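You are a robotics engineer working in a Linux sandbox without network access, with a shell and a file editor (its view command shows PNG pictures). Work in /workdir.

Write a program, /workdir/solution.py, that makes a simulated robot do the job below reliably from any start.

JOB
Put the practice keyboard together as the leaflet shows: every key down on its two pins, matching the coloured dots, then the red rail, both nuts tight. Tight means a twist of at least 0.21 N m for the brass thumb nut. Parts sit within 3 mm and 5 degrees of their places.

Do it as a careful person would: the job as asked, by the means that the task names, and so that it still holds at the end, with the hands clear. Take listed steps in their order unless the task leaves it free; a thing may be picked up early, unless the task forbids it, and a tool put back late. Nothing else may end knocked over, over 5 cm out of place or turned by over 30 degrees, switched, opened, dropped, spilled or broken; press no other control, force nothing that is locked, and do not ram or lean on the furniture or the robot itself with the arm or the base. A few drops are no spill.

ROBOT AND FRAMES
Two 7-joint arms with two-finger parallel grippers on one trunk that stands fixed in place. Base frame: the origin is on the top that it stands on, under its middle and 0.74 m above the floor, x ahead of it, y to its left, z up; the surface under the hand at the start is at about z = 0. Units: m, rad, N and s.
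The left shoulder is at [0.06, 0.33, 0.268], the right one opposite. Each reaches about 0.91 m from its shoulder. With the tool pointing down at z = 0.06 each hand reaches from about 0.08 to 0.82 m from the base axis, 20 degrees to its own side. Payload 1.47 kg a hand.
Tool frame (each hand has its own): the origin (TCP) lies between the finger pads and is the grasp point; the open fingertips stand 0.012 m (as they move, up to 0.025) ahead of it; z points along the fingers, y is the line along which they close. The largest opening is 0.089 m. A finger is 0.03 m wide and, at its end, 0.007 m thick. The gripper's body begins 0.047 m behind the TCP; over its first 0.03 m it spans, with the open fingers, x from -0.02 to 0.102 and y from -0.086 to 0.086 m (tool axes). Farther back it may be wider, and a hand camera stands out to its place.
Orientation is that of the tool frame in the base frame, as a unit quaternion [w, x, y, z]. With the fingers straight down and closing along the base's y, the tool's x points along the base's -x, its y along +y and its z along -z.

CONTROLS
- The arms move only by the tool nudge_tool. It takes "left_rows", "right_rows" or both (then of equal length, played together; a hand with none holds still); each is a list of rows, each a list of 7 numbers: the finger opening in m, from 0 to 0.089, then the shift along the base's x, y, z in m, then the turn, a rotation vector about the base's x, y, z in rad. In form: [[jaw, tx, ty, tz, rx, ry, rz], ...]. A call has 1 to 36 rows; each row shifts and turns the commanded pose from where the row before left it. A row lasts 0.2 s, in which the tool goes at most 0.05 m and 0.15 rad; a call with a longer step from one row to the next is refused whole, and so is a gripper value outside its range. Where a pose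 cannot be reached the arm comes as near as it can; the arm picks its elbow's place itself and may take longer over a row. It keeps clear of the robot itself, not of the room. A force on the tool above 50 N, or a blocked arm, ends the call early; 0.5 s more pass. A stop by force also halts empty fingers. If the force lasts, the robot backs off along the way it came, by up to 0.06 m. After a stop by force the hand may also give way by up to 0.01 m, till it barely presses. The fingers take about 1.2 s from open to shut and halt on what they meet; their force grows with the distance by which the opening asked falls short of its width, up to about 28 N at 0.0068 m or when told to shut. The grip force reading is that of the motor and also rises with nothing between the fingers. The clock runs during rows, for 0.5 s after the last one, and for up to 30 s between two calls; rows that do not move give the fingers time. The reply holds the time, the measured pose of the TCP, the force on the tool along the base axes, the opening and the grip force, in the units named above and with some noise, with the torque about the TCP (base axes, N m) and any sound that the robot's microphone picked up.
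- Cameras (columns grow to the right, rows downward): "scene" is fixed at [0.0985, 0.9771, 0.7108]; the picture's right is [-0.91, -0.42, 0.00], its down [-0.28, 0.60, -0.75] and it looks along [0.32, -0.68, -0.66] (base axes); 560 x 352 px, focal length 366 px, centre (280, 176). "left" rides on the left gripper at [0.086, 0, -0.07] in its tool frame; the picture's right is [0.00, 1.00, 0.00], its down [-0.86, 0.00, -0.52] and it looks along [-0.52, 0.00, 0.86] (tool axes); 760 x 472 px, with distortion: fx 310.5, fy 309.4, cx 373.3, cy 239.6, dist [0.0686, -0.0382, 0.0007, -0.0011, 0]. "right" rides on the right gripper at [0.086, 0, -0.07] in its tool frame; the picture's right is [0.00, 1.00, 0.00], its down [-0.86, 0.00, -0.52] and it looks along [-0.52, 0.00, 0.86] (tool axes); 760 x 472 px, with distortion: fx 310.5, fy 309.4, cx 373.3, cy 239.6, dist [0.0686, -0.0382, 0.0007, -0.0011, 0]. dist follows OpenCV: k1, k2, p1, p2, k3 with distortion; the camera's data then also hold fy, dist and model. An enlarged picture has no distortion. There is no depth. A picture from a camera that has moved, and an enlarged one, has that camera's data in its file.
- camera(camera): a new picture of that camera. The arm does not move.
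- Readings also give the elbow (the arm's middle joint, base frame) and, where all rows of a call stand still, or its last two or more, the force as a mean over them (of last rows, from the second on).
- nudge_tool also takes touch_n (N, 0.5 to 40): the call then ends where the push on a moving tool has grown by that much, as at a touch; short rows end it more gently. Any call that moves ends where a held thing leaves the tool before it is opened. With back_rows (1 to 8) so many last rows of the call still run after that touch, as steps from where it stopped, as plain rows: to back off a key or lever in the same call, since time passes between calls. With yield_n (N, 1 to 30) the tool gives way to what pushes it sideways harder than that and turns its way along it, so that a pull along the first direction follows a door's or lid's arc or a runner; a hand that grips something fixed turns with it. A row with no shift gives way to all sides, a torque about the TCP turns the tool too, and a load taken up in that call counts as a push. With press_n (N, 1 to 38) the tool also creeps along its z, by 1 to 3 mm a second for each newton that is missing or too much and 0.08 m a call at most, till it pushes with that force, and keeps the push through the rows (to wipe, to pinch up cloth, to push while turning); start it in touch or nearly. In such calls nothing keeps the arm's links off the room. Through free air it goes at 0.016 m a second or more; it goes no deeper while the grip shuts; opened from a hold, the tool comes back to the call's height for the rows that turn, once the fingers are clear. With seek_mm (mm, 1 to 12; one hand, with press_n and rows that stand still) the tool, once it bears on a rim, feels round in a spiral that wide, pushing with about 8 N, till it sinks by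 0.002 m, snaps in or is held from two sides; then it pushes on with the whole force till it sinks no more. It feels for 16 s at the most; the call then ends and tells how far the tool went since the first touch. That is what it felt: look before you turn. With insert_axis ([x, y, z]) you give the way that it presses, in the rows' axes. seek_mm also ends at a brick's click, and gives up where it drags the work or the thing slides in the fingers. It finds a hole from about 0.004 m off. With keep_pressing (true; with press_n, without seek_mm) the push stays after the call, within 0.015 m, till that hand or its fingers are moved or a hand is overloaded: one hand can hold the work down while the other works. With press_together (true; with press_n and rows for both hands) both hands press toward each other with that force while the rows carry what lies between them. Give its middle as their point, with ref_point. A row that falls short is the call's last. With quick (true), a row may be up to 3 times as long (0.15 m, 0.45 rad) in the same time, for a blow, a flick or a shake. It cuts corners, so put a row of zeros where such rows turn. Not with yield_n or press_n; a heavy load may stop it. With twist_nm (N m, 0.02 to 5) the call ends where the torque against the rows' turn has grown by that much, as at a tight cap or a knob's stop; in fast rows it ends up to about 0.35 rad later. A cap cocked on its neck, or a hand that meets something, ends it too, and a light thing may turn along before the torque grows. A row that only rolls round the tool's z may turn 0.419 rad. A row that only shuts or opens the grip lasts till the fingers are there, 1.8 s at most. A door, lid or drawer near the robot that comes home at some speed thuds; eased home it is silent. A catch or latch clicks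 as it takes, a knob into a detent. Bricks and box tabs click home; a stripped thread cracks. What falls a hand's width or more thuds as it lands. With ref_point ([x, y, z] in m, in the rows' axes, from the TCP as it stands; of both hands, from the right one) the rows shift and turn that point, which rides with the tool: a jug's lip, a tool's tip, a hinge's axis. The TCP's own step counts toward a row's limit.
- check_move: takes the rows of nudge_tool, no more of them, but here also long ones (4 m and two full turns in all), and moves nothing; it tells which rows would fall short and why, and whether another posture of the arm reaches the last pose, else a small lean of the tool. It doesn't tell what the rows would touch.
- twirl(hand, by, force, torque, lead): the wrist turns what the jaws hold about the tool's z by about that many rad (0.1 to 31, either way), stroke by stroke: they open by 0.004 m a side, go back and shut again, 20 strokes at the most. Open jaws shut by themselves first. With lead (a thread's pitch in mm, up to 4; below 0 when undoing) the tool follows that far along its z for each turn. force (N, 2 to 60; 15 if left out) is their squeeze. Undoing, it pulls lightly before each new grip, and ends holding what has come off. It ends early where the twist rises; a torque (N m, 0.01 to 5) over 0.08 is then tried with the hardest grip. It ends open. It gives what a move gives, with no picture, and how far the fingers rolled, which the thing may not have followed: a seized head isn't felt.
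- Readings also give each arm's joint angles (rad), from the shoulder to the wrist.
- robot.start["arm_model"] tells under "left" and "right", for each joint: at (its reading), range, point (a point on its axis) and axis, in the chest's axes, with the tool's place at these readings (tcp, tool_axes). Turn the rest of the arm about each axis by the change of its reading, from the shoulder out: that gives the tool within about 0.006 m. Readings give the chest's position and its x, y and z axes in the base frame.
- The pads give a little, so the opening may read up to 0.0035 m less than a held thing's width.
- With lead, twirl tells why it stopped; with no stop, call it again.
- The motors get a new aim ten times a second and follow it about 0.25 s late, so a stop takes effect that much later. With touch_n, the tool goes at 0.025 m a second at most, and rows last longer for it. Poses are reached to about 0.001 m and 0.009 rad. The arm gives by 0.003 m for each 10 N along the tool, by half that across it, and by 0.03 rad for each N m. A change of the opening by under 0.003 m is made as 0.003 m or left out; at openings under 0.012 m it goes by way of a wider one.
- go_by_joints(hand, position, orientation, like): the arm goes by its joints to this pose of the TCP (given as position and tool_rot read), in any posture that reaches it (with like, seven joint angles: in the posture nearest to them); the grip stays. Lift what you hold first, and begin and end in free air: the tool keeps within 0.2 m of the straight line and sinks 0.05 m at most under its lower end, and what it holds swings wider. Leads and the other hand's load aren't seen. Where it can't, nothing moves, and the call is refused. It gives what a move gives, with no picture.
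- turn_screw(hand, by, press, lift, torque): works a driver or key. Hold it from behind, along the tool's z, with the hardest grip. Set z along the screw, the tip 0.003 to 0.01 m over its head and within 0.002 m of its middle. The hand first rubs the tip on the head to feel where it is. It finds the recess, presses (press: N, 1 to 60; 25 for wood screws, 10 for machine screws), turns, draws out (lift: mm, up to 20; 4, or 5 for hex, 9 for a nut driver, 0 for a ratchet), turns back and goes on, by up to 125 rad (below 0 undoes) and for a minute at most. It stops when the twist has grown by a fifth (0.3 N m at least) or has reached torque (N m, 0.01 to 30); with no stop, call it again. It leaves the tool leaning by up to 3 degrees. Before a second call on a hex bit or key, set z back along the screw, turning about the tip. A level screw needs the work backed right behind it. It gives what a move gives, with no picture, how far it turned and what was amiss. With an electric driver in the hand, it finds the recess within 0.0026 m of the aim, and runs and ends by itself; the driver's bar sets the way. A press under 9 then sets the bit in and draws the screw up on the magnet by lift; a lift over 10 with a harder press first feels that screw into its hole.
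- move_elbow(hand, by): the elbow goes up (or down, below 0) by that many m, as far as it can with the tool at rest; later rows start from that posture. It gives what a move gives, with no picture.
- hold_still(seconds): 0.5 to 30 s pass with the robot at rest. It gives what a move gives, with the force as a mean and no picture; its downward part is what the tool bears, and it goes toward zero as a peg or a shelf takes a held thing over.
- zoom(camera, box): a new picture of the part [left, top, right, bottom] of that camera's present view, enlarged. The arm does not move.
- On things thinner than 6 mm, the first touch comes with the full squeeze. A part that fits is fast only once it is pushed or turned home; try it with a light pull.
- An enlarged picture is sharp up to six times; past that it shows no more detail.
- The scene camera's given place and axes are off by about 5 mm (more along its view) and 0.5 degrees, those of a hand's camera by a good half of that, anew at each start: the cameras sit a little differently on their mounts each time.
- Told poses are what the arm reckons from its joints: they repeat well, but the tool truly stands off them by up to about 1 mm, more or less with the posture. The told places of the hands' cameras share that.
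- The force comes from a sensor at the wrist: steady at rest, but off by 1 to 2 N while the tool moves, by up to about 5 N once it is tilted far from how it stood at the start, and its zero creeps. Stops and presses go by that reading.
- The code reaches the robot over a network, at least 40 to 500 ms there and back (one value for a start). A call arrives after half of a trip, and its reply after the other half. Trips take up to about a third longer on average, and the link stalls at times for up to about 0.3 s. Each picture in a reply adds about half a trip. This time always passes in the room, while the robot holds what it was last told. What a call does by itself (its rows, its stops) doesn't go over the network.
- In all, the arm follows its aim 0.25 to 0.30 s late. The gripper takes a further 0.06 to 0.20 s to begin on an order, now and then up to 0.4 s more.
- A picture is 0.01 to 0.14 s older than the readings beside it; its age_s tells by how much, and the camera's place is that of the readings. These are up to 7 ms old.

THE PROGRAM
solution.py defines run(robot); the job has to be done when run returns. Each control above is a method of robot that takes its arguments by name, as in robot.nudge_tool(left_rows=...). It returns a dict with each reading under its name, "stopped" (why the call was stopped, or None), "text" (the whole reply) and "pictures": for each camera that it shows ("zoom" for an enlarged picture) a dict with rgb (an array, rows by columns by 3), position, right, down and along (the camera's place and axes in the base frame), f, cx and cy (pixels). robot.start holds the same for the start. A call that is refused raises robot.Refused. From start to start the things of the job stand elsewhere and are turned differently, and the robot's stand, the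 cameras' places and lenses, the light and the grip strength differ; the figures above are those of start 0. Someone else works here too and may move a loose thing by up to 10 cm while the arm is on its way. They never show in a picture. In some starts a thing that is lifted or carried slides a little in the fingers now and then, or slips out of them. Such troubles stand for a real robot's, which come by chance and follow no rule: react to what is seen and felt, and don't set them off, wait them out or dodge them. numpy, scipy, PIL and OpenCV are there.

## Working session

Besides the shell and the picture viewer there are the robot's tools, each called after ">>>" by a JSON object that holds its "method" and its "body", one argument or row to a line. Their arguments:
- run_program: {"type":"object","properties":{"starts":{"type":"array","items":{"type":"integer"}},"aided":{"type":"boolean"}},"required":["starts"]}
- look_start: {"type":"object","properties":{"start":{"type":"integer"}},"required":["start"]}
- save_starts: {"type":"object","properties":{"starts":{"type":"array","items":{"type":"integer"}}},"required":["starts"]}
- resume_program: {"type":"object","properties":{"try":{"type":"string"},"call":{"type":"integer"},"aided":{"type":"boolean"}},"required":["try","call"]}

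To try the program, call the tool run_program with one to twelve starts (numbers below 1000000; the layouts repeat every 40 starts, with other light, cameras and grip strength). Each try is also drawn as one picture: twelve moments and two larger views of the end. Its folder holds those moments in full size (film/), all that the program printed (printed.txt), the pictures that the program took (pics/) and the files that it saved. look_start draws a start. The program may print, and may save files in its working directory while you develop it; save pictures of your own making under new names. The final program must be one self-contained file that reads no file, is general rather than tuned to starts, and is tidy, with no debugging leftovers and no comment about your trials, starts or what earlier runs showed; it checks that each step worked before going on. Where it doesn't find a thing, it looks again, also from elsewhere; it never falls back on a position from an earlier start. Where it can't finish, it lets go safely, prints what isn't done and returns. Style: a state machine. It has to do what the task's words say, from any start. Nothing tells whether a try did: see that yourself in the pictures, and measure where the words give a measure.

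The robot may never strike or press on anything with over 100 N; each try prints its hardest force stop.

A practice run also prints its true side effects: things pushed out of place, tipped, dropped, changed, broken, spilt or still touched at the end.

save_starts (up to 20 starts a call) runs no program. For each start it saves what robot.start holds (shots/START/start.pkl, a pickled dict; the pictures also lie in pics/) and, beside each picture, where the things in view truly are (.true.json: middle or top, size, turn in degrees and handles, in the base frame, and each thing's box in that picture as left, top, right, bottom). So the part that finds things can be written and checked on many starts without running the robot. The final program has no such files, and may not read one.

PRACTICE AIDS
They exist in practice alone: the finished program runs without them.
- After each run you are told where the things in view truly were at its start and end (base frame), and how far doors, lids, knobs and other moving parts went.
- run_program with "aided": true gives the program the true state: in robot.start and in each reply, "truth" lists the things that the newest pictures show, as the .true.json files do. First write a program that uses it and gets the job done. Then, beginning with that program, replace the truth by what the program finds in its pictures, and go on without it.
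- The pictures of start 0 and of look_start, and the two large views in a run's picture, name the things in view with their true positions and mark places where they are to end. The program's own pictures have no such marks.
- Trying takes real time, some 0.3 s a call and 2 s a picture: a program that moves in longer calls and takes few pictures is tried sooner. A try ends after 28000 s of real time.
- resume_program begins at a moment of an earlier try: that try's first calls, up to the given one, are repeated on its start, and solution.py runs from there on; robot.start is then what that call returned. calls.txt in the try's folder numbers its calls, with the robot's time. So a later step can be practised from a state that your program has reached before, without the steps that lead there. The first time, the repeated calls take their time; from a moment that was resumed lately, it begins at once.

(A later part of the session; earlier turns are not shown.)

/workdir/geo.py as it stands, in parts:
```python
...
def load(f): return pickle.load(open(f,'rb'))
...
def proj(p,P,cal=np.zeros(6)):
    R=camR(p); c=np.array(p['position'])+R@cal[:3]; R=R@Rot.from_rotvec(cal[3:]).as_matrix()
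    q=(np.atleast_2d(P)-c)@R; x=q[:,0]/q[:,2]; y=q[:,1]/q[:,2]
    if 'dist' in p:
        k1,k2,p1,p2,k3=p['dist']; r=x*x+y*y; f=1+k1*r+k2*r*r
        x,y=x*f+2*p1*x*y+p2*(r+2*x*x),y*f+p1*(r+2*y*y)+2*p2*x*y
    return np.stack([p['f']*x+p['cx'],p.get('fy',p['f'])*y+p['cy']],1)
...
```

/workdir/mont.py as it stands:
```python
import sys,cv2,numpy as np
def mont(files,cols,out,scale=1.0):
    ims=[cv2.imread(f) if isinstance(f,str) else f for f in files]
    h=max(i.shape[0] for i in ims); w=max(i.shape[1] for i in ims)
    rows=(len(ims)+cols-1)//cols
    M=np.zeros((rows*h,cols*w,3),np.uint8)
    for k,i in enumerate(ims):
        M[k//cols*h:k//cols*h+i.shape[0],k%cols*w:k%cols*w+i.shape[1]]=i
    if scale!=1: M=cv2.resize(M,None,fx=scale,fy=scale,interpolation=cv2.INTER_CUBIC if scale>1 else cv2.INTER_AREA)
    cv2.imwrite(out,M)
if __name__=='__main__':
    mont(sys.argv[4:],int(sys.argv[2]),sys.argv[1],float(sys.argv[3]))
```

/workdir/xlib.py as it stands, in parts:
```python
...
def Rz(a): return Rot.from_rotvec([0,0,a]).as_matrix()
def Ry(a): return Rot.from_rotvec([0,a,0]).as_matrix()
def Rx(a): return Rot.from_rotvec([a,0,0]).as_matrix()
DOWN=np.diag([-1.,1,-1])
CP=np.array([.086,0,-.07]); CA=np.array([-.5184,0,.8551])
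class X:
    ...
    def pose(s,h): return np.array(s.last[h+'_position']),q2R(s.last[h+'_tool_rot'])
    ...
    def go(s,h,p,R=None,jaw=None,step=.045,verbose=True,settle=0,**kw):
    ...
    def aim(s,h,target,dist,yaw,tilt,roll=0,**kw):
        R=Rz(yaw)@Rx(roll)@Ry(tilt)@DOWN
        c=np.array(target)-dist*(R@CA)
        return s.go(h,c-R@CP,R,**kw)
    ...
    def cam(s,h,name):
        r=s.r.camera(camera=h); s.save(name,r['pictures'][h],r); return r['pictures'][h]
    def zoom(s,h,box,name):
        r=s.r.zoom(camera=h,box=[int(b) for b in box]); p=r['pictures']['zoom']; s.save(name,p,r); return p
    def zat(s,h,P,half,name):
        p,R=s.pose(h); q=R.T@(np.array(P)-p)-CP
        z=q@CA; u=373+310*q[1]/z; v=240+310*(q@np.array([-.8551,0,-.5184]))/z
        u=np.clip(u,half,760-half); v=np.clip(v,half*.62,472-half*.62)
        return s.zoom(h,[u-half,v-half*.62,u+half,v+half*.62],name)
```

View /workdir/v/a.png

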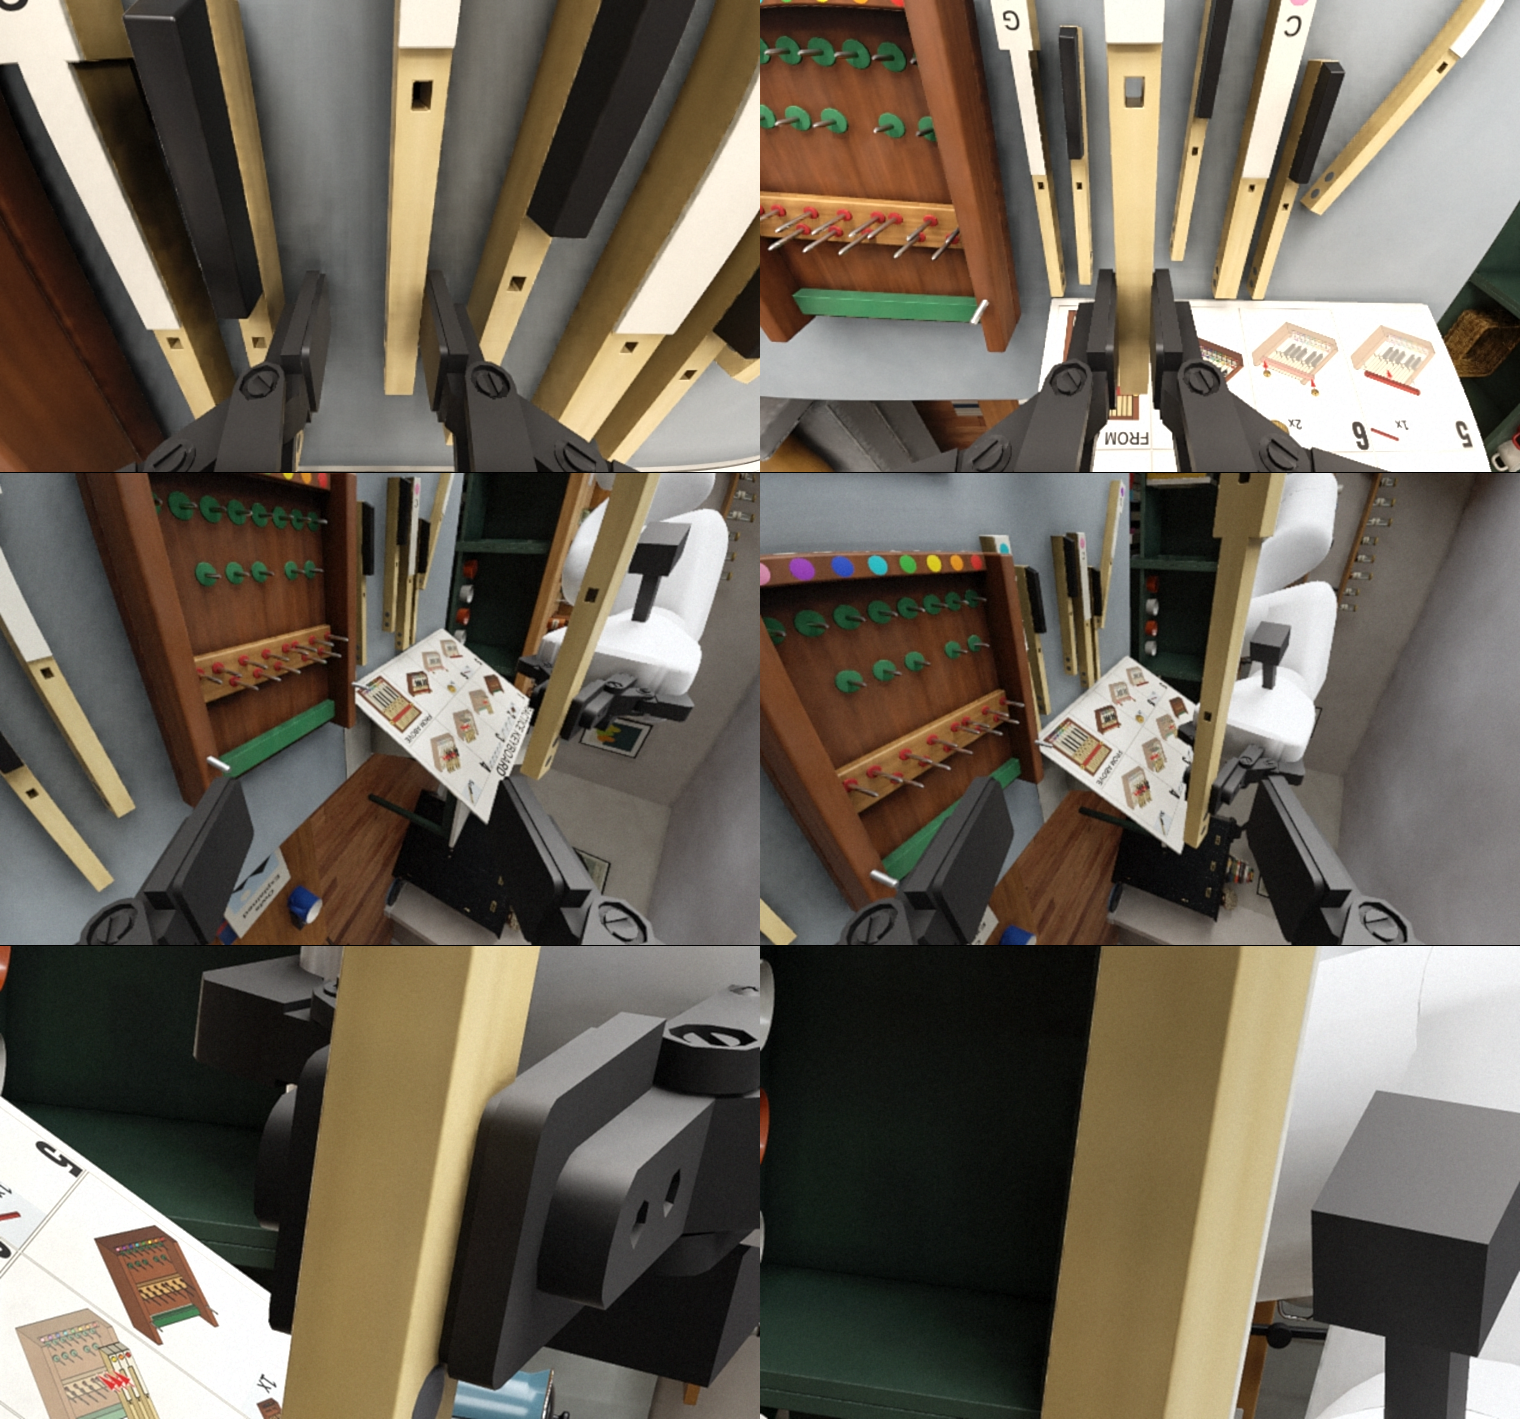

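```bash
cd /workdir; cat xlib.py > solution.py; cat >> solution.py <<'E'
def run(robot):
    x=X(robot); x.jaw['left']=0
    for k,(p,R) in enumerate([([.44,-.03,.27],Rx(1.3)@DOWN),([.40,-.03,.27],Rx(1.3)@DOWN),([.31,-.03,.27],Rx(1.3)@DOWN),([.27,-.03,.27],Rx(1.3)@DOWN)]):
        x.go('right',p,R,settle=3)
        x.cam('right',f'under{k}')
        x.zat('right',[.352,.088,.29],65,f'u{k}a')
        x.zat('right',[.232,.088,.29],65,f'u{k}b')
    x.go('right',[.40,-.15,.3],DOWN)
    x.go('left',[.42,.15,.25],DOWN,settle=2)
    x.go('right',[.42,.0,.2],Rx(1.0)@DOWN,settle=2)
    x.cam('right','side')
    x.zat('right',[.42,.15,.25],130,'sidez')
    x.go('right',[.40,-.2,.3],DOWN)
    x.go('left',[.42,.10,.25],Rz(1.57)@DOWN,settle=2)
    x.go('right',[.43,-.09,.2],Rx(1.0)@DOWN,settle=2)
    x.cam('right','end')
    x.zat('right',[.42,.10,.255],100,'endz')
E
```

```text
(no output)
```

>>> {"method": "resume_program", "body": {
  "try": "runs/007_start0",
  "call": 25,
  "aided": true
}}

```text
start 0: the program ran to its end; ended at 51 s after 26 calls; force stops 0; side effects: kb d is still touched; picture: runs/008_start0/film.png
truly, at the start (base frame, m): key frame middle [0.411, 0.094, 0.042], turned -94.0 degrees; white c key middle [0.483, -0.362, 0.011], turned 99.0 degrees; white d key middle [0.375, 0.323, 0.011], turned -89.0 degrees; white e key middle [0.382, -0.067, 0.011], turned -90.0 degrees; white f key middle [0.42, -0.282, 0.011], turned -88.0 degrees; white g key middle [0.39, 0.244, 0.011], turned -90.0 degrees; white a key middle [0.386, -0.165, 0.011], turned -91.0 degrees; white b key middle [0.302, 0.547, 0.011], turned -115.0 degrees; white top c key middle [0.39, 0.425, 0.011], turned -90.0 degrees; black key middle [0.398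, 0.278, 0.017], turned -91.0 degrees; black key middle [0.367, 0.373, 0.017], turned -92.0 degrees; black key middle [0.416, 0.458, 0.017], turned -90.0 degrees; black key middle [0.462, -0.109, 0.017], turned -89.0 degrees; black key middle [0.188, -0.209, 0.017], turned 94.0 degrees; key stop rail middle [0.177, 0.101, 0.007], turned 88.0 degrees; brass thumb nut middle [0.133, 0.146, 0.008], turned -93.0 degrees
truly, at the end (base frame, m): key frame middle [0.411, 0.094, 0.042], turned -94.0 degrees; white c key middle [0.483, -0.362, 0.011], turned 99.0 degrees; white d key middle [0.42, 0.013, 0.224], turned 0.0 degrees; white e key middle [0.382, -0.067, 0.011], turned -90.0 degrees; white f key middle [0.42, -0.282, 0.011], turned -88.0 degrees; white g key middle [0.39, 0.244, 0.011], turned -90.0 degrees; white a key middle [0.386, -0.165, 0.011], turned -91.0 degrees; white b key middle [0.302, 0.547, 0.011], turned -115.0 degrees; white top c key middle [0.39, 0.425, 0.011], turned -90.0 degrees; black key middle [0.398, 0.278, 0.017], turned -91.0 degrees; black key middle [0.367, 0.373, 0.017], turned -92.0 degrees; black key middle [0.416, 0.458, 0.017], turned -90.0 degrees; black key middle [0.462, -0.109, 0.017], turned -89.0 degrees; black key middle [0.188, -0.209, 0.017], turned 94.0 degrees; key stop rail middle [0.177, 0.101, 0.007], turned 88.0 degrees; brass thumb nut middle [0.133, 0.146, 0.008], turned -93.0 degrees
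go right [ 0.44 -0.03  0.27] err [0.2 0.2 1.1] [-1.4 -2.8  0.4] t 26.1 F [-0.6, -0.5, 0.7] w 0.0888 0.1 None []
go right [ 0.4  -0.03  0.27] err [0.1 0.  0.2] [-1.4 -2.8  0.4] t 28.2 F [-0.5, -0.3, 0.9] w 0.0888 0.1 None []
go right [ 0.31 -0.03  0.27] err [0.8 0.1 1. ] [-1.4 -2.8  0.4] t 30.7 F [-0.7, -0.7, 0.9] w 0.0888 0.0 None []
go right [ 0.27 -0.03  0.27] err [0.5 0.  0.5] [-1.4 -2.8  0.4] t 32.7 F [-0.4, -0.2, 0.8] w 0.0888 0.1 None []
go right [ 0.4  -0.15  0.3 ] err [0.2 0.3 1. ] [ 0. -4.  0.] t 36.0 F [0.1, -0.2, 0.3] w 0.0888 0.0 None []
go left [0.42 0.15 0.25] err [ 0.7 -0.8  1.6] [-4.  2. -4.] t 39.0 F [-0.1, 0.3, -0.5] w 0.0128 27.9 None []
go right [0.42 0.   0.2 ] err [0.3 0.2 0.6] [ 1.6  0.2 -4.5] t 41.7 F [-0.2, -0.6, 0.9] w 0.0888 0.1 None []
go right [ 0.4 -0.2  0.3] err [0.7 1.  1. ] [ 8. -2. -4.] t 44.3 F [0.2, -0.4, 0.2] w 0.0888 0.1 None []
go left [0.42 0.1  0.25] err [ 0.2 -1.2  1.2] [-2.8 -5.7 -2. ] t 47.8 F [-0.2, 0.4, -0.6] w 0.0128 28.3 None []
go right [ 0.43 -0.09  0.2 ] err [0.4 0.6 0.9] [ 1.6 -1.8 -1. ] t 50.5 F [0.1, -1.3, 2.3] w 0.0888 0.1 None []
```

```bash
cd /workdir; d=runs/008_start0; python3 -c "
import cv2
from mont import mont
mont([cv2.imread('$d/'+n+'.png') for n in ['u0a','u1a','u2b','u3b','sidez','end']],2,'v/a.png')"
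```

```text
(no output)
```

View /workdir/v/a.png

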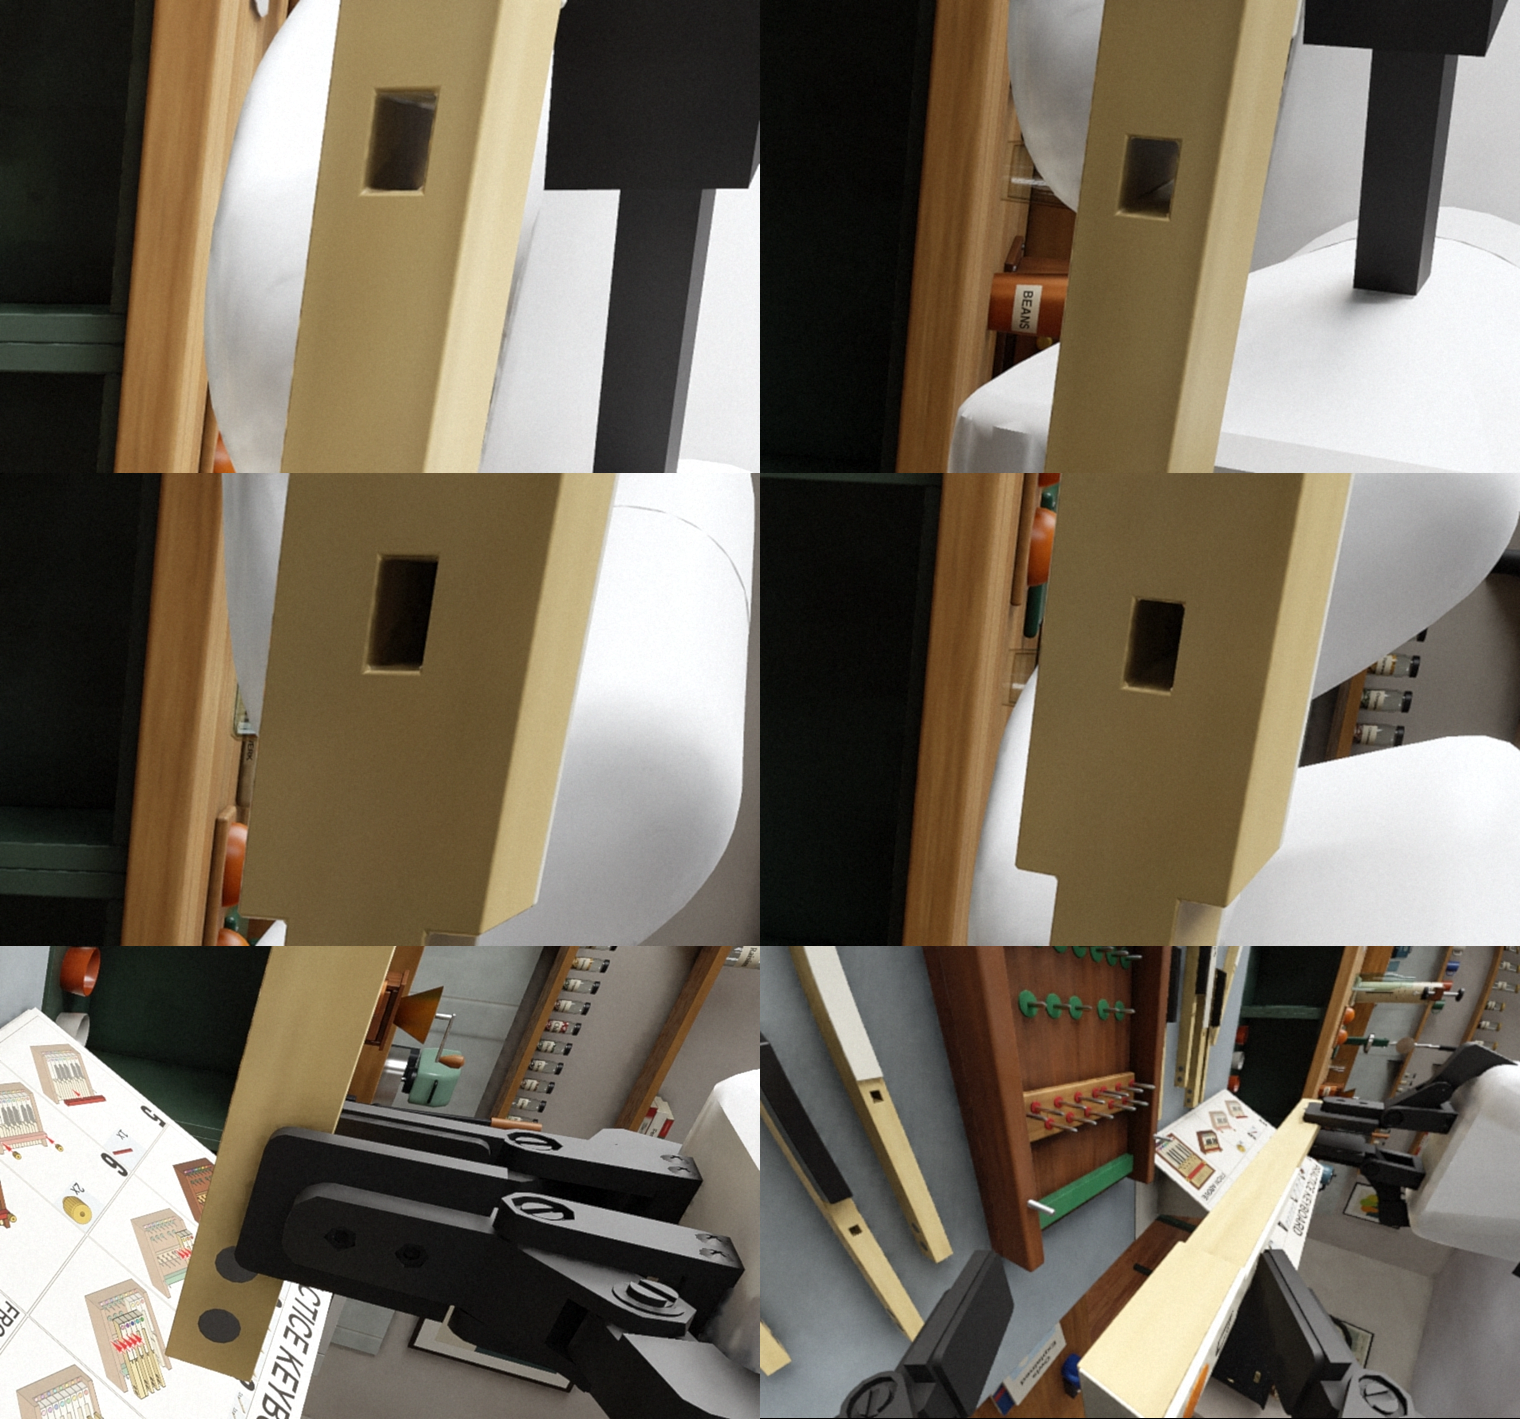

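```bash
cd /workdir
cat xlib.py > solution.py; cat >> solution.py <<'E'
def run(robot):
    x=X(robot)
    x.go('right',[.30,-.45,.35],Rz(-.3)@DOWN)
    k=0
    for h,views in [('left',[([.33,.33,.02],.24,0.2,.543,0),([.43,.33,.02],.24,.2,.4,0),([.33,.33,.02],.24,0.2,.1,.3),([.33,.33,.02],.24,0.2,.1,-.3),([.38,.33,.02],.24,1.57,.2,0),([.3,.42,.02],.22,.5,.543,0),([.3,.55,.02],.22,.9,.543,0),([.2,.12,.02],.24,0,.543,0),([.2,.12,.02],.24,1,.4,0),([.35,.094,.03],.3,1.57,0,0),([.45,.094,.03],.3,1.57,0,0),([.4,.094,.03],.3,2.6,0,0)]),
                    ('right',[([.33,-.11,.02],.24,0,.543,0),([.45,-.11,.02],.24,0,.4,0),([.33,-.11,.02],.24,0,.1,.3),([.33,-.11,.02],.24,0,.1,-.3),([.38,-.11,.02],.24,-1.57,.2,0),([.33,-.28,.02],.24,0,.543,0),([.55,-.33,.02],.24,0,.4,0),([.22,-.14,.02],.2,0,.543,0),([.22,-.14,.02],.2,-1,.2,0),([.35,.094,.03],.3,0,.5,0),([.40,.094,.03],.3,-1.57,0,0),([.40,.094,.03],.3,-1.57,-.3,0),([.40,.094,.03],.28,-2.8,0.2,0)])]:
        for k,(T,d,yaw,tilt,roll) in enumerate(views):
            x.aim(h,T,d,yaw,tilt,roll,settle=2)
            print(x.last[h+"_joint angles"],x.last[h+'_elbow'])
            x.cam(h,f'{h}{k}_full')
            x.zoom(h,[220,140,530,330],f'{h}{k}_z')
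        if h=='left':
            x.go('left',[.45,.15,.2],DOWN,settle=3)
            x.go('left',[.45,.15,.14],DOWN,settle=3)
            for d in [(0,.3,0),(0,.3,0),(0,-.3,0),(0,-.3,0),(.3,0,0),(-.3,0,0),(0,0,-10),(0,0,-10),(0,.5,0),(0,0,-10),(0,0,10)]:
                x.go('left',x.cmd['left'][0]+np.array(d)/1e3,settle=1)
            x.go('left',[.45,.15,.2])
            x.go('left',[.2,.6,.33],Rz(1.1)@DOWN)
E
```

```text
(no output)
```

>>> {"method": "run_program", "body": {
  "starts": [0],
  "aided": true
}}

```text
start 0: the program ran to its end; ended at 95 s after 91 calls; force stops 0; side effects: none; picture: runs/009_start0/film.png
truly, at the start (base frame, m): key frame middle [0.411, 0.094, 0.042], turned -94.0 degrees; white c key middle [0.483, -0.362, 0.011], turned 99.0 degrees; white d key middle [0.375, 0.323, 0.011], turned -89.0 degrees; white e key middle [0.382, -0.067, 0.011], turned -90.0 degrees; white f key middle [0.42, -0.282, 0.011], turned -88.0 degrees; white g key middle [0.39, 0.244, 0.011], turned -90.0 degrees; white a key middle [0.386, -0.165, 0.011], turned -91.0 degrees; white b key middle [0.302, 0.547, 0.011], turned -115.0 degrees; white top c key middle [0.39, 0.425, 0.011], turned -90.0 degrees; black key middle [0.398, 0.278, 0.017], turned -91.0 degrees; black key middle [0.367, 0.373, 0.017], turned -92.0 degrees; black key middle [0.416, 0.458, 0.017], turned -90.0 degrees; black key middle [0.462, -0.109, 0.017], turned -89.0 degrees; black key middle [0.188, -0.209, 0.017], turned 94.0 degrees; key stop rail middle [0.177, 0.101, 0.007], turned 88.0 degrees; brass thumb nut middle [0.133, 0.146, 0.008], turned -93.0 degrees
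truly, at the end (base frame, m): key frame middle [0.411, 0.094, 0.042], turned -94.0 degrees; white c key middle [0.483, -0.362, 0.011], turned 99.0 degrees; white d key middle [0.375, 0.323, 0.011], turned -89.0 degrees; white e key middle [0.382, -0.067, 0.011], turned -90.0 degrees; white f key middle [0.42, -0.282, 0.011], turned -88.0 degrees; white g key middle [0.39, 0.244, 0.011], turned -90.0 degrees; white a key middle [0.386, -0.165, 0.011], turned -91.0 degrees; white b key middle [0.302, 0.547, 0.011], turned -115.0 degrees; white top c key middle [0.39, 0.425, 0.011], turned -90.0 degrees; black key middle [0.398, 0.278, 0.017], turned -91.0 degrees; black key middle [0.367, 0.373, 0.017], turned -92.0 degrees; black key middle [0.416, 0.458, 0.017], turned -90.0 degrees; black key middle [0.462, -0.109, 0.017], turned -89.0 degrees; black key middle [0.188, -0.209, 0.017], turned 94.0 degrees; key stop rail middle [0.177, 0.101, 0.007], turned 88.0 degrees; brass thumb nut middle [0.133, 0.146, 0.008], turned -93.0 degrees
5  1.8 -1.9] t 59.8 F [1.0, 0.1, -0.7] w 0.0888 0.0 None []
[2.48, -0.443, -1.894, 2.058, -0.099, 1.393, -2.447] [0.2019, -0.3771, 0.526]
go right [ 0.4673 -0.11    0.1595] err [-0.5  0.  -0.5] [-2.4 -1.3 -1.6] t 61.9 F [0.7, 0.0, -0.3] w 0.0888 0.0 None []
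[2.667, -0.593, -2.056, 1.782, -0.293, 1.417, -2.423] [0.2449, -0.3729, 0.4971]
go right [ 0.3053 -0.1509  0.1522] err [-0.4  0.2 -0.1] [ 1.6  1.4 -0.8] t 64.2 F [0.4, -0.1, 0.2] w 0.0888 0.0 None []
[1.279, -0.756, -0.871, 2.779, -0.325, 0.859, -2.403] [0.048, -0.5101, 0.5041]
go right [ 0.3053 -0.0691  0.1522] err [-0.6  0.3 -0.1] [ 0.7 -0.7  1. ] t 66.7 F [0.7, -0.2, -0.5] w 0.0888 0.0 None []
[1.571, -0.054, -0.681, 2.286, -0.15, 1.197, -2.154] [0.0929, -0.305, 0.563]
go right [ 0.38   -0.0992  0.1602] err [-1.3  0.   0.3] [ 4.  -0.1  0.6] t 70.5 F [0.3, -0.5, 0.1] w 0.0888 0.1 None []
[1.265, -0.307, -0.705, 2.532, -0.038, 0.735, -0.972] [0.077, -0.388, 0.559]
go right [ 0.367  -0.28    0.1556] err [-1.1 -0.1  0.5] [ 0.5 -0.1  1.9] t 74.3 F [0.8, 0.0, -0.8] w 0.0888 0.1 None []
[1.761, -0.391, -1.557, 2.231, -0.234, 1.466, -2.742] [0.1329, -0.4289, 0.5388]
go right [ 0.5673 -0.33    0.1595] err [-0.5 -0.2 -0. ] [-2.   2.6  0.4] t 76.7 F [0.8, -0.2, -0.7] w 0.0888 0.0 None []
[2.426, -0.789, -2.103, 1.471, -0.541, 1.653, -2.765] [0.261, -0.4439, 0.456]
go right [ 0.2571 -0.14    0.1156] err [-1.4 -0.9  0.3] [ 1.6 -0.1  5.8] t 80.0 F [0.9, 0.2, -0.5] w 0.0888 0.0 None []
[1.894, -0.456, -1.325, 2.519, -0.113, 1.19, -2.386] [0.1452, -0.4251, 0.537]
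go right [ 0.2215 -0.1423  0.1225] err [-0.4 -0.5 -0.1] [-0.1 -1.5  4.2] t 83.0 F [0.8, -0.4, 0.1] w 0.0888 0.1 None []
[1.169, -0.791, -0.541, 2.974, -0.239, 0.857, -1.23] [0.0162, -0.503, 0.506]
go right [0.3784 0.094  0.227 ] err [-0.8 -0.7  0.1] [-2.9  1.1  4.9] t 86.0 F [0.7, 0.1, -0.8] w 0.0888 0.0 None []
[1.319, 0.648, -0.824, 1.333, 0.703, 1.801, -2.642] [0.1479, -0.1412, 0.48]
go right [0.3999 0.1635 0.2165] err [-1.2 -0.3 -0.2] [ 2.8  5.7 -0.8] t 89.9 F [0.4, -0.4, -0.1] w 0.0888 0.0 None []
[1.761, 0.792, -1.204, 1.433, 0.742, 1.417, -1.021] [0.0659, -0.1031, 0.46]
go right [0.3999 0.2155 0.1877] err [-2. -5.  1.] [14.8  1.8  1.8] t 91.5 F [0.4, -0.1, -0.6] w 0.0888 0.1 None []
[1.244, 1.187, -0.944, 0.414, 0.675, 1.918, -0.707] [0.191, -0.075, 0.3491]
go right [0.4229 0.1021 0.2078] err [-1.5 -4.7  1.9] [ 11.  -17.8   2.7] t 95.0 F [0.1, -0.3, 0.4] w 0.0888 0.1 None []
[2.101, 0.883, -1.557, 1.864, 0.92, 1.155, -0.035] [-0.0101, -0.108, 0.453]
```

```bash
cd /workdir; d=runs/009_start0; sed -n 22,42p $d/printed.txt | cut -c1-110; grep -i "reach\|short" $d/printed.txt | cut -c1-400; python3 -c "
import cv2
from mont import mont
mont([cv2.imread('$d/'+n+'.png') for n in ['left0_z','left4_z','left7_full','right7_z','left9_full','right6_full']],2,'v/a.png')"
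```

```text
go left [0.4499 0.0245 0.2165] err [-0.7 -0.7 -0.7] [ 0.   2.8 -0.6] t 30.8 F [-0.3, 0.4, 0.0] w 0.0888 0.0 No
[1.061, 0.106, -0.41, 1.96, 0.051, 1.089, -0.942] [0.1169, 0.2711, 0.554]
go left [0.4596 0.0582 0.2165] err [-0.6 -0.2 -0.5] [-3.9  1.1 -3.2] t 33.8 F [-0.2, 0.3, -0.1] w 0.0888 0.1 N
[1.035, 0.061, -0.447, 2.011, 0.035, 1.077, 0.028] [0.113, 0.2859, 0.558]
go left [0.45 0.15 0.2 ] err [-0.9 -1.3 -1.2] [-4.  0.  4.] t 39.3 F [-0.1, 0.2, 0.3] w 0.0888 0.1 None []
go left [0.45 0.15 0.14] err [-1.  -0.4 -1. ] [-4.  0.  4.] t 41.0 F [-0.2, 0.5, 0.0] w 0.0888 0.0 None []
go left [0.45   0.1503 0.14  ] err [-1.  -0.8 -0.9] [-4.  0.  4.] t 42.0 F [-0.3, 0.1, 0.3] w 0.0888 0.0 None 
go left [0.45   0.1506 0.14  ] err [-1.  -1.1 -0.9] [-4.  0.  4.] t 43.1 F [-0.1, 0.2, 0.1] w 0.0888 0.0 None 
go left [0.45   0.1503 0.14  ] err [-1.  -0.8 -0.9] [-4.  0.  4.] t 44.2 F [-0.3, 0.2, 0.0] w 0.0888 0.0 None 
go left [0.45 0.15 0.14] err [-0.7 -1.3 -0.8] [-4.  0.  4.] t 45.2 F [-0.2, 0.3, 0.3] w 0.0888 0.0 None []
go left [0.4503 0.15   0.14  ] err [-1.  -1.3 -0.8] [-4.  0.  4.] t 46.3 F [-0.3, 0.4, 0.1] w 0.0888 0.0 None 
go left [0.45 0.15 0.14] err [-0.7 -1.3 -0.8] [-4.  0.  4.] t 47.4 F [-0.2, 0.2, 0.0] w 0.0888 0.1 None []
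go left [0.45 0.15 0.13] err [-0.9 -0.7 -0.9] [-4.  0.  4.] t 48.4 F [-0.4, 0.3, 0.0] w 0.0888 0.0 None []
go left [0.45 0.15 0.12] err [-0.9 -1.  -0.8] [-4.  0.  4.] t 49.5 F [-0.3, 0.2, 0.4] w 0.0888 0.0 None []
go left [0.45   0.1505 0.12  ] err [-0.9 -1.6 -0.6] [-4.  0.  4.] t 50.5 F [-0.3, 0.2, 0.0] w 0.0888 0.1 None 
go left [0.45   0.1505 0.11  ] err [-1.  -0.6 -1.4] [-4.  0.  4.] t 51.6 F [-0.3, 0.3, 0.1] w 0.0888 0.0 None 
go left [0.45   0.1505 0.12  ] err [-1.3 -0.3 -0.6] [-6.  0.  4.] t 52.6 F [-0.2, 0.1, 0.1] w 0.0888 0.0 None 
go left [0.45 0.15 0.2 ] err [-0.4 -1.  -0.2] [-2. -4.  4.] t 53.7 F [-0.3, 0.5, 0.7] w 0.0888 0.1 None []
go left [0.2  0.6  0.33] err [-1.  -0.6 -0.9] [ 0.4 -4.5  0. ] t 56.9 F [-0.7, 0.3, 0.5] w 0.0888 0.1 None []
go right [ 0.367  -0.11    0.1556] err [ 0.   0.  -0.2] [-0.5  1.8 -1.9] t 59.8 F [1.0, 0.1, -0.7] w 0.0888 0.
[2.48, -0.443, -1.894, 2.058, -0.099, 1.393, -2.447] [0.2019, -0.3771, 0.526]
```

View /workdir/v/a.png

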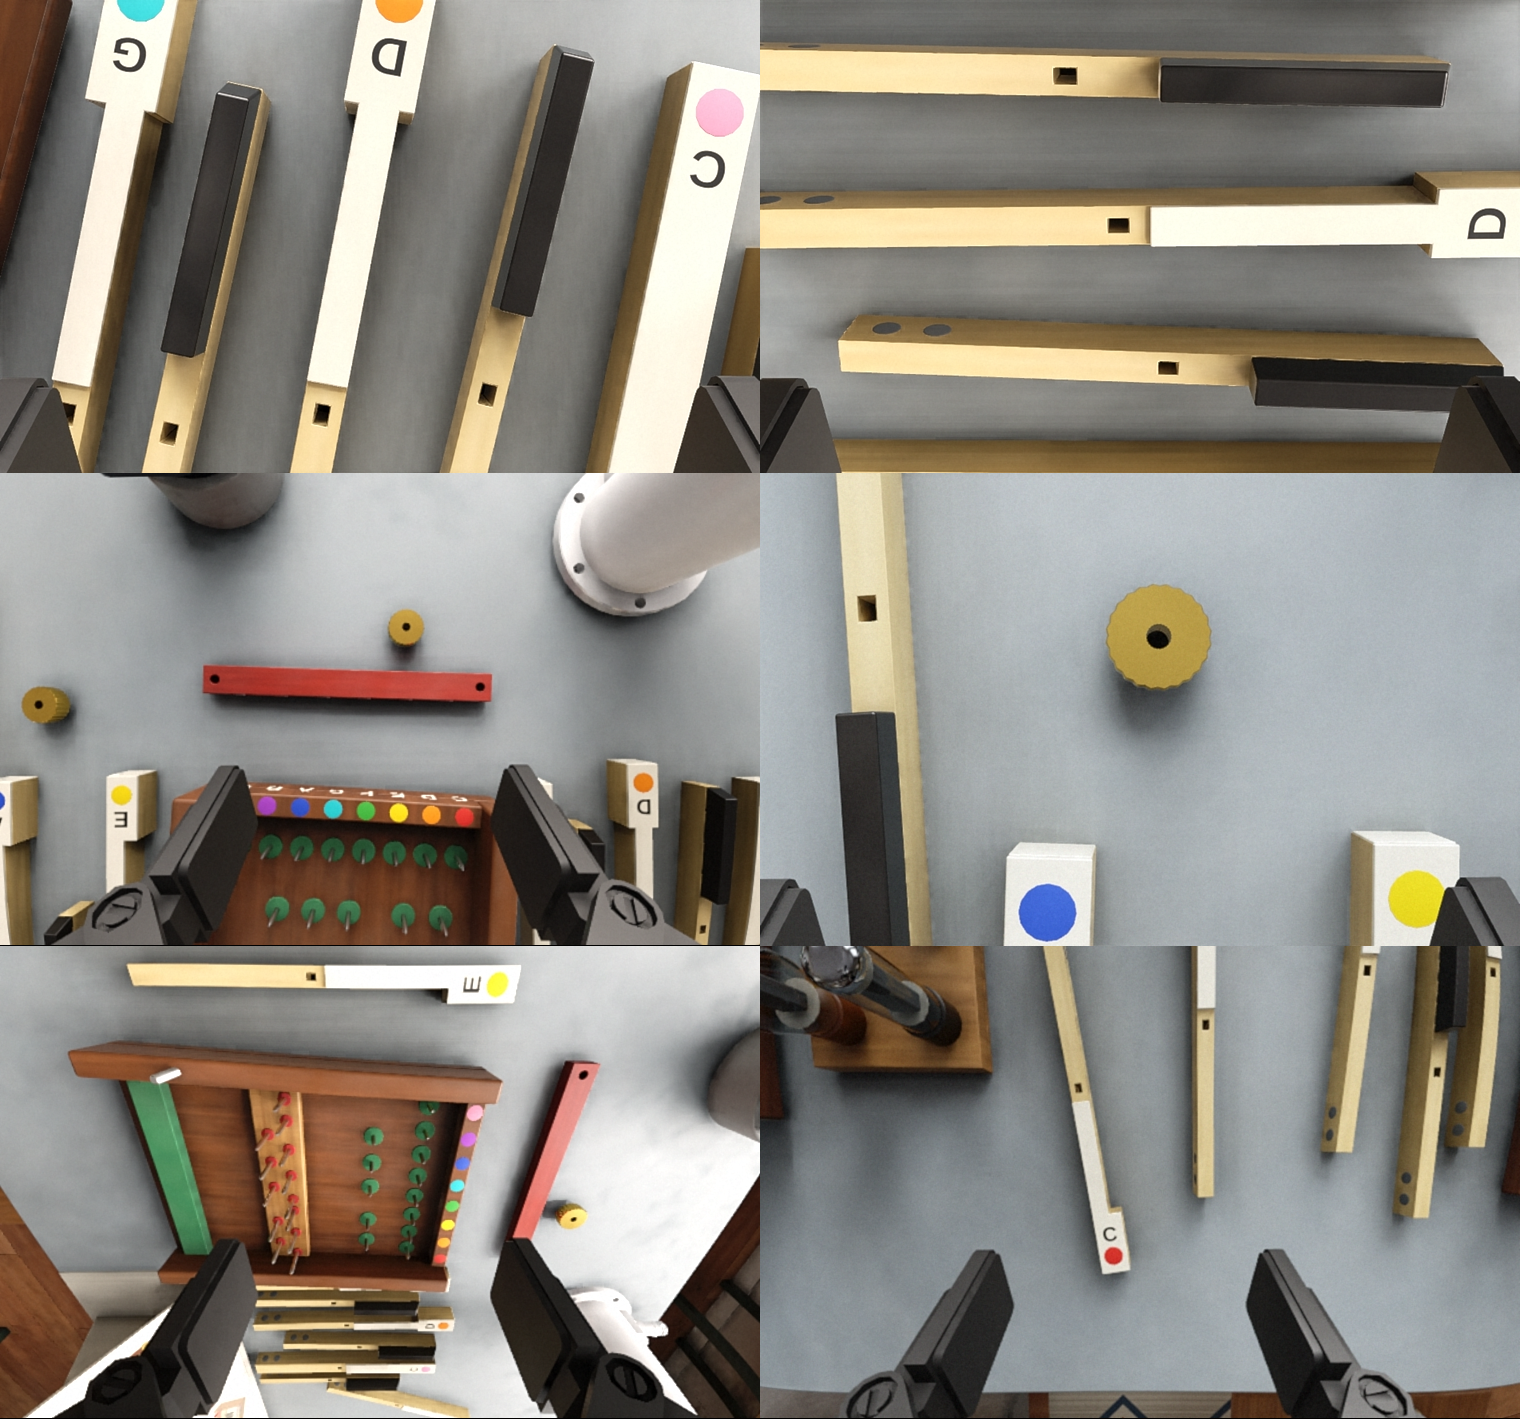

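```bash
cd /workdir; cat > m4.py <<'E'
from geo import *
from mont import mont
cal,X,th,C=load('m2.pkl')
d='runs/009_start0/'
L=lambda n:load(d+n+'.pkl')
def ortho(p,c,a,z,xr,yr,res=.0002):
    xs=np.arange(*xr,res);ys=np.arange(*yr,res)
    g=np.stack(np.meshgrid(xs,ys),-1).reshape(-1,2); P=np.c_[g,np.full(len(g),z)]@Rz(a).T+[c[0],c[1],0]
    uv=proj(p,P,cal).astype(np.float32).reshape(len(ys),len(xs),2)
    im=cv2.remap(p['rgb'][...,::-1].copy(),uv[...,0],uv[...,1],cv2.INTER_CUBIC)
    for x in np.arange(np.ceil(xr[0]*100)/100,xr[1],.01):
        u=int(round((x-xr[0])/res)); cv2.line(im,(u,0),(u,8),(0,0,255),1); cv2.putText(im,str(int(round(x*1000))),(u-12,20),0,.35,(0,0,255))
    return im
if __name__=='__main__':
    ims=[]
    for n in ['left0_full','left1_full','left2_full','left4_full','left0_z','left1_z','left4_z']:
        ims.append(ortho(L(n),(.375,.323),np.radians(1),.022,(-.145,.145),(-.016,.016)))
    for n in ['left0_full','left4_full','left0_z','left4_z']:
        ims.append(ortho(L(n),(.367,.373),np.radians(-2),.020,(-.145,.145),(-.012,.012)))
    mont(ims,1,'v/a.png')
E
python3 m4.py
```

```text
(no output)
```

View /workdir/v/a.png

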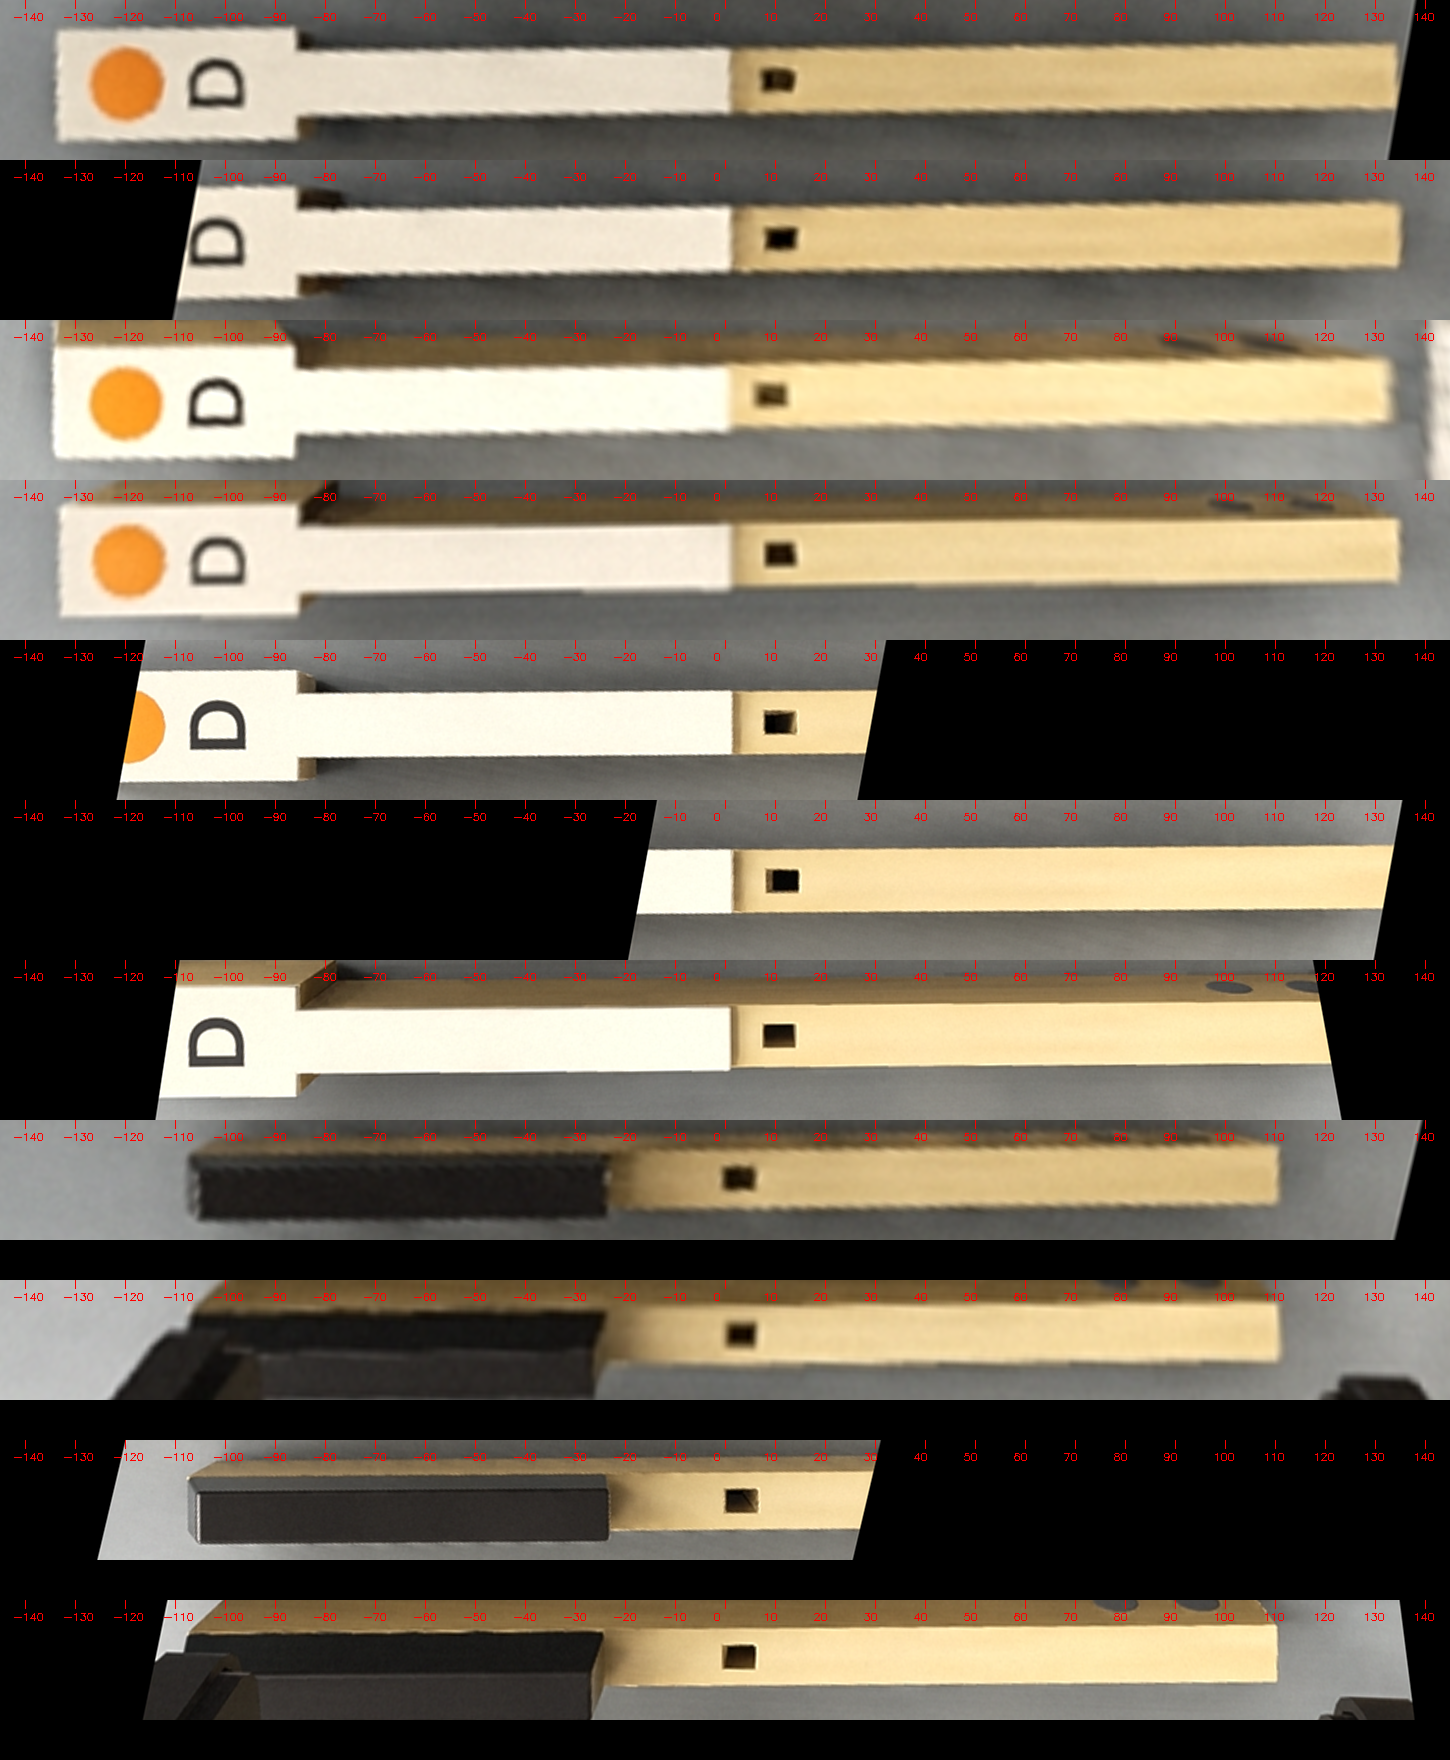

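```bash
cd /workdir
cat xlib.py > solution.py; cat >> solution.py <<'E'
def travel(x,h,p,yaw,tilt):
    sd=1 if h=='left' else -1; S=np.array([.06,.33*sd])
    def pol(p,yaw):
        d=p[:2]-S; az=np.arctan2(d[1],d[0]); return np.hypot(*d),az,sd*(yaw-az)
    p0,R0=x.pose(h); M=R0@DOWN; y0=np.arctan2(-M[0,1],M[1,1]); t0=np.arctan2(-M[2,0],M[2,2])
    r0,a0,f0=pol(p0,y0); g=x.last[h+'_joint angles'][6]+np.pi-.2; f0+=2*np.pi*np.round((g-f0)/2/np.pi)
    r1,a1,f1=pol(np.array(p),yaw); f1=(f1+.6)%(2*np.pi)-.6
    A=np.array([r0,a0,f0,p0[2],t0]);B=np.array([r1,a1,f1,p[2],tilt])
    for n in range(1,200):
        P=[]
        for s in np.linspace(0,1,n+1):
            r,a,f,z,t=A+(B-A)*s; P.append((np.r_[S+r*np.array([np.cos(a),np.sin(a)]),z],Rz(a+sd*f)@Ry(t)@DOWN))
        rows=np.array([np.r_[.089,b[0]-a[0],Rot.from_matrix(b[1]@a[1].T).as_rotvec()] for a,b in zip(P,P[1:])])
        if np.linalg.norm(rows[:,1:4],axis=1).max()<.048 and np.linalg.norm(rows[:,4:],axis=1).max()<.145: break
    rows=rows.tolist()+[[.089,0,0,0,0,0,0]]
    while rows:
        x.last=x.r.nudge_tool(**{h+'_rows':rows[:36]}); rows=rows[36:]
    e=np.linalg.norm(x.pose(h)[0]-p)
    if e>.004 or x.last[h+'_elbow'][2]<.4: print(h,np.round(p,2),round(e,3),x.last[h+'_elbow'],[l for l in x.last['text'].split('\n') if 'reach' in l])
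def run(robot):
    x=X(robot)
    for h,sd in(('left',1),('right',-1)):
        p,R=x.pose(h); x.go(h,[p[0],p[1],.37],verbose=False)
    travel(x,'right',[.25,-.62,.37],-1.,0)
    for h,sd in(('left',1),('right',-1)):
        for k,(cx,cy,yaw) in enumerate([(.17,.08,-.3),(.42,.13,0),(.40,.53,.3),(.14,.66,1.3)]):
            R=Rz(yaw*sd)@Ry(.3)@DOWN
            travel(x,h,np.array([cx,cy*sd,.46])-R@CP,yaw*sd,.3)
            x.cam(h,f'{h}{k}')
E
```

```text
(no output)
```

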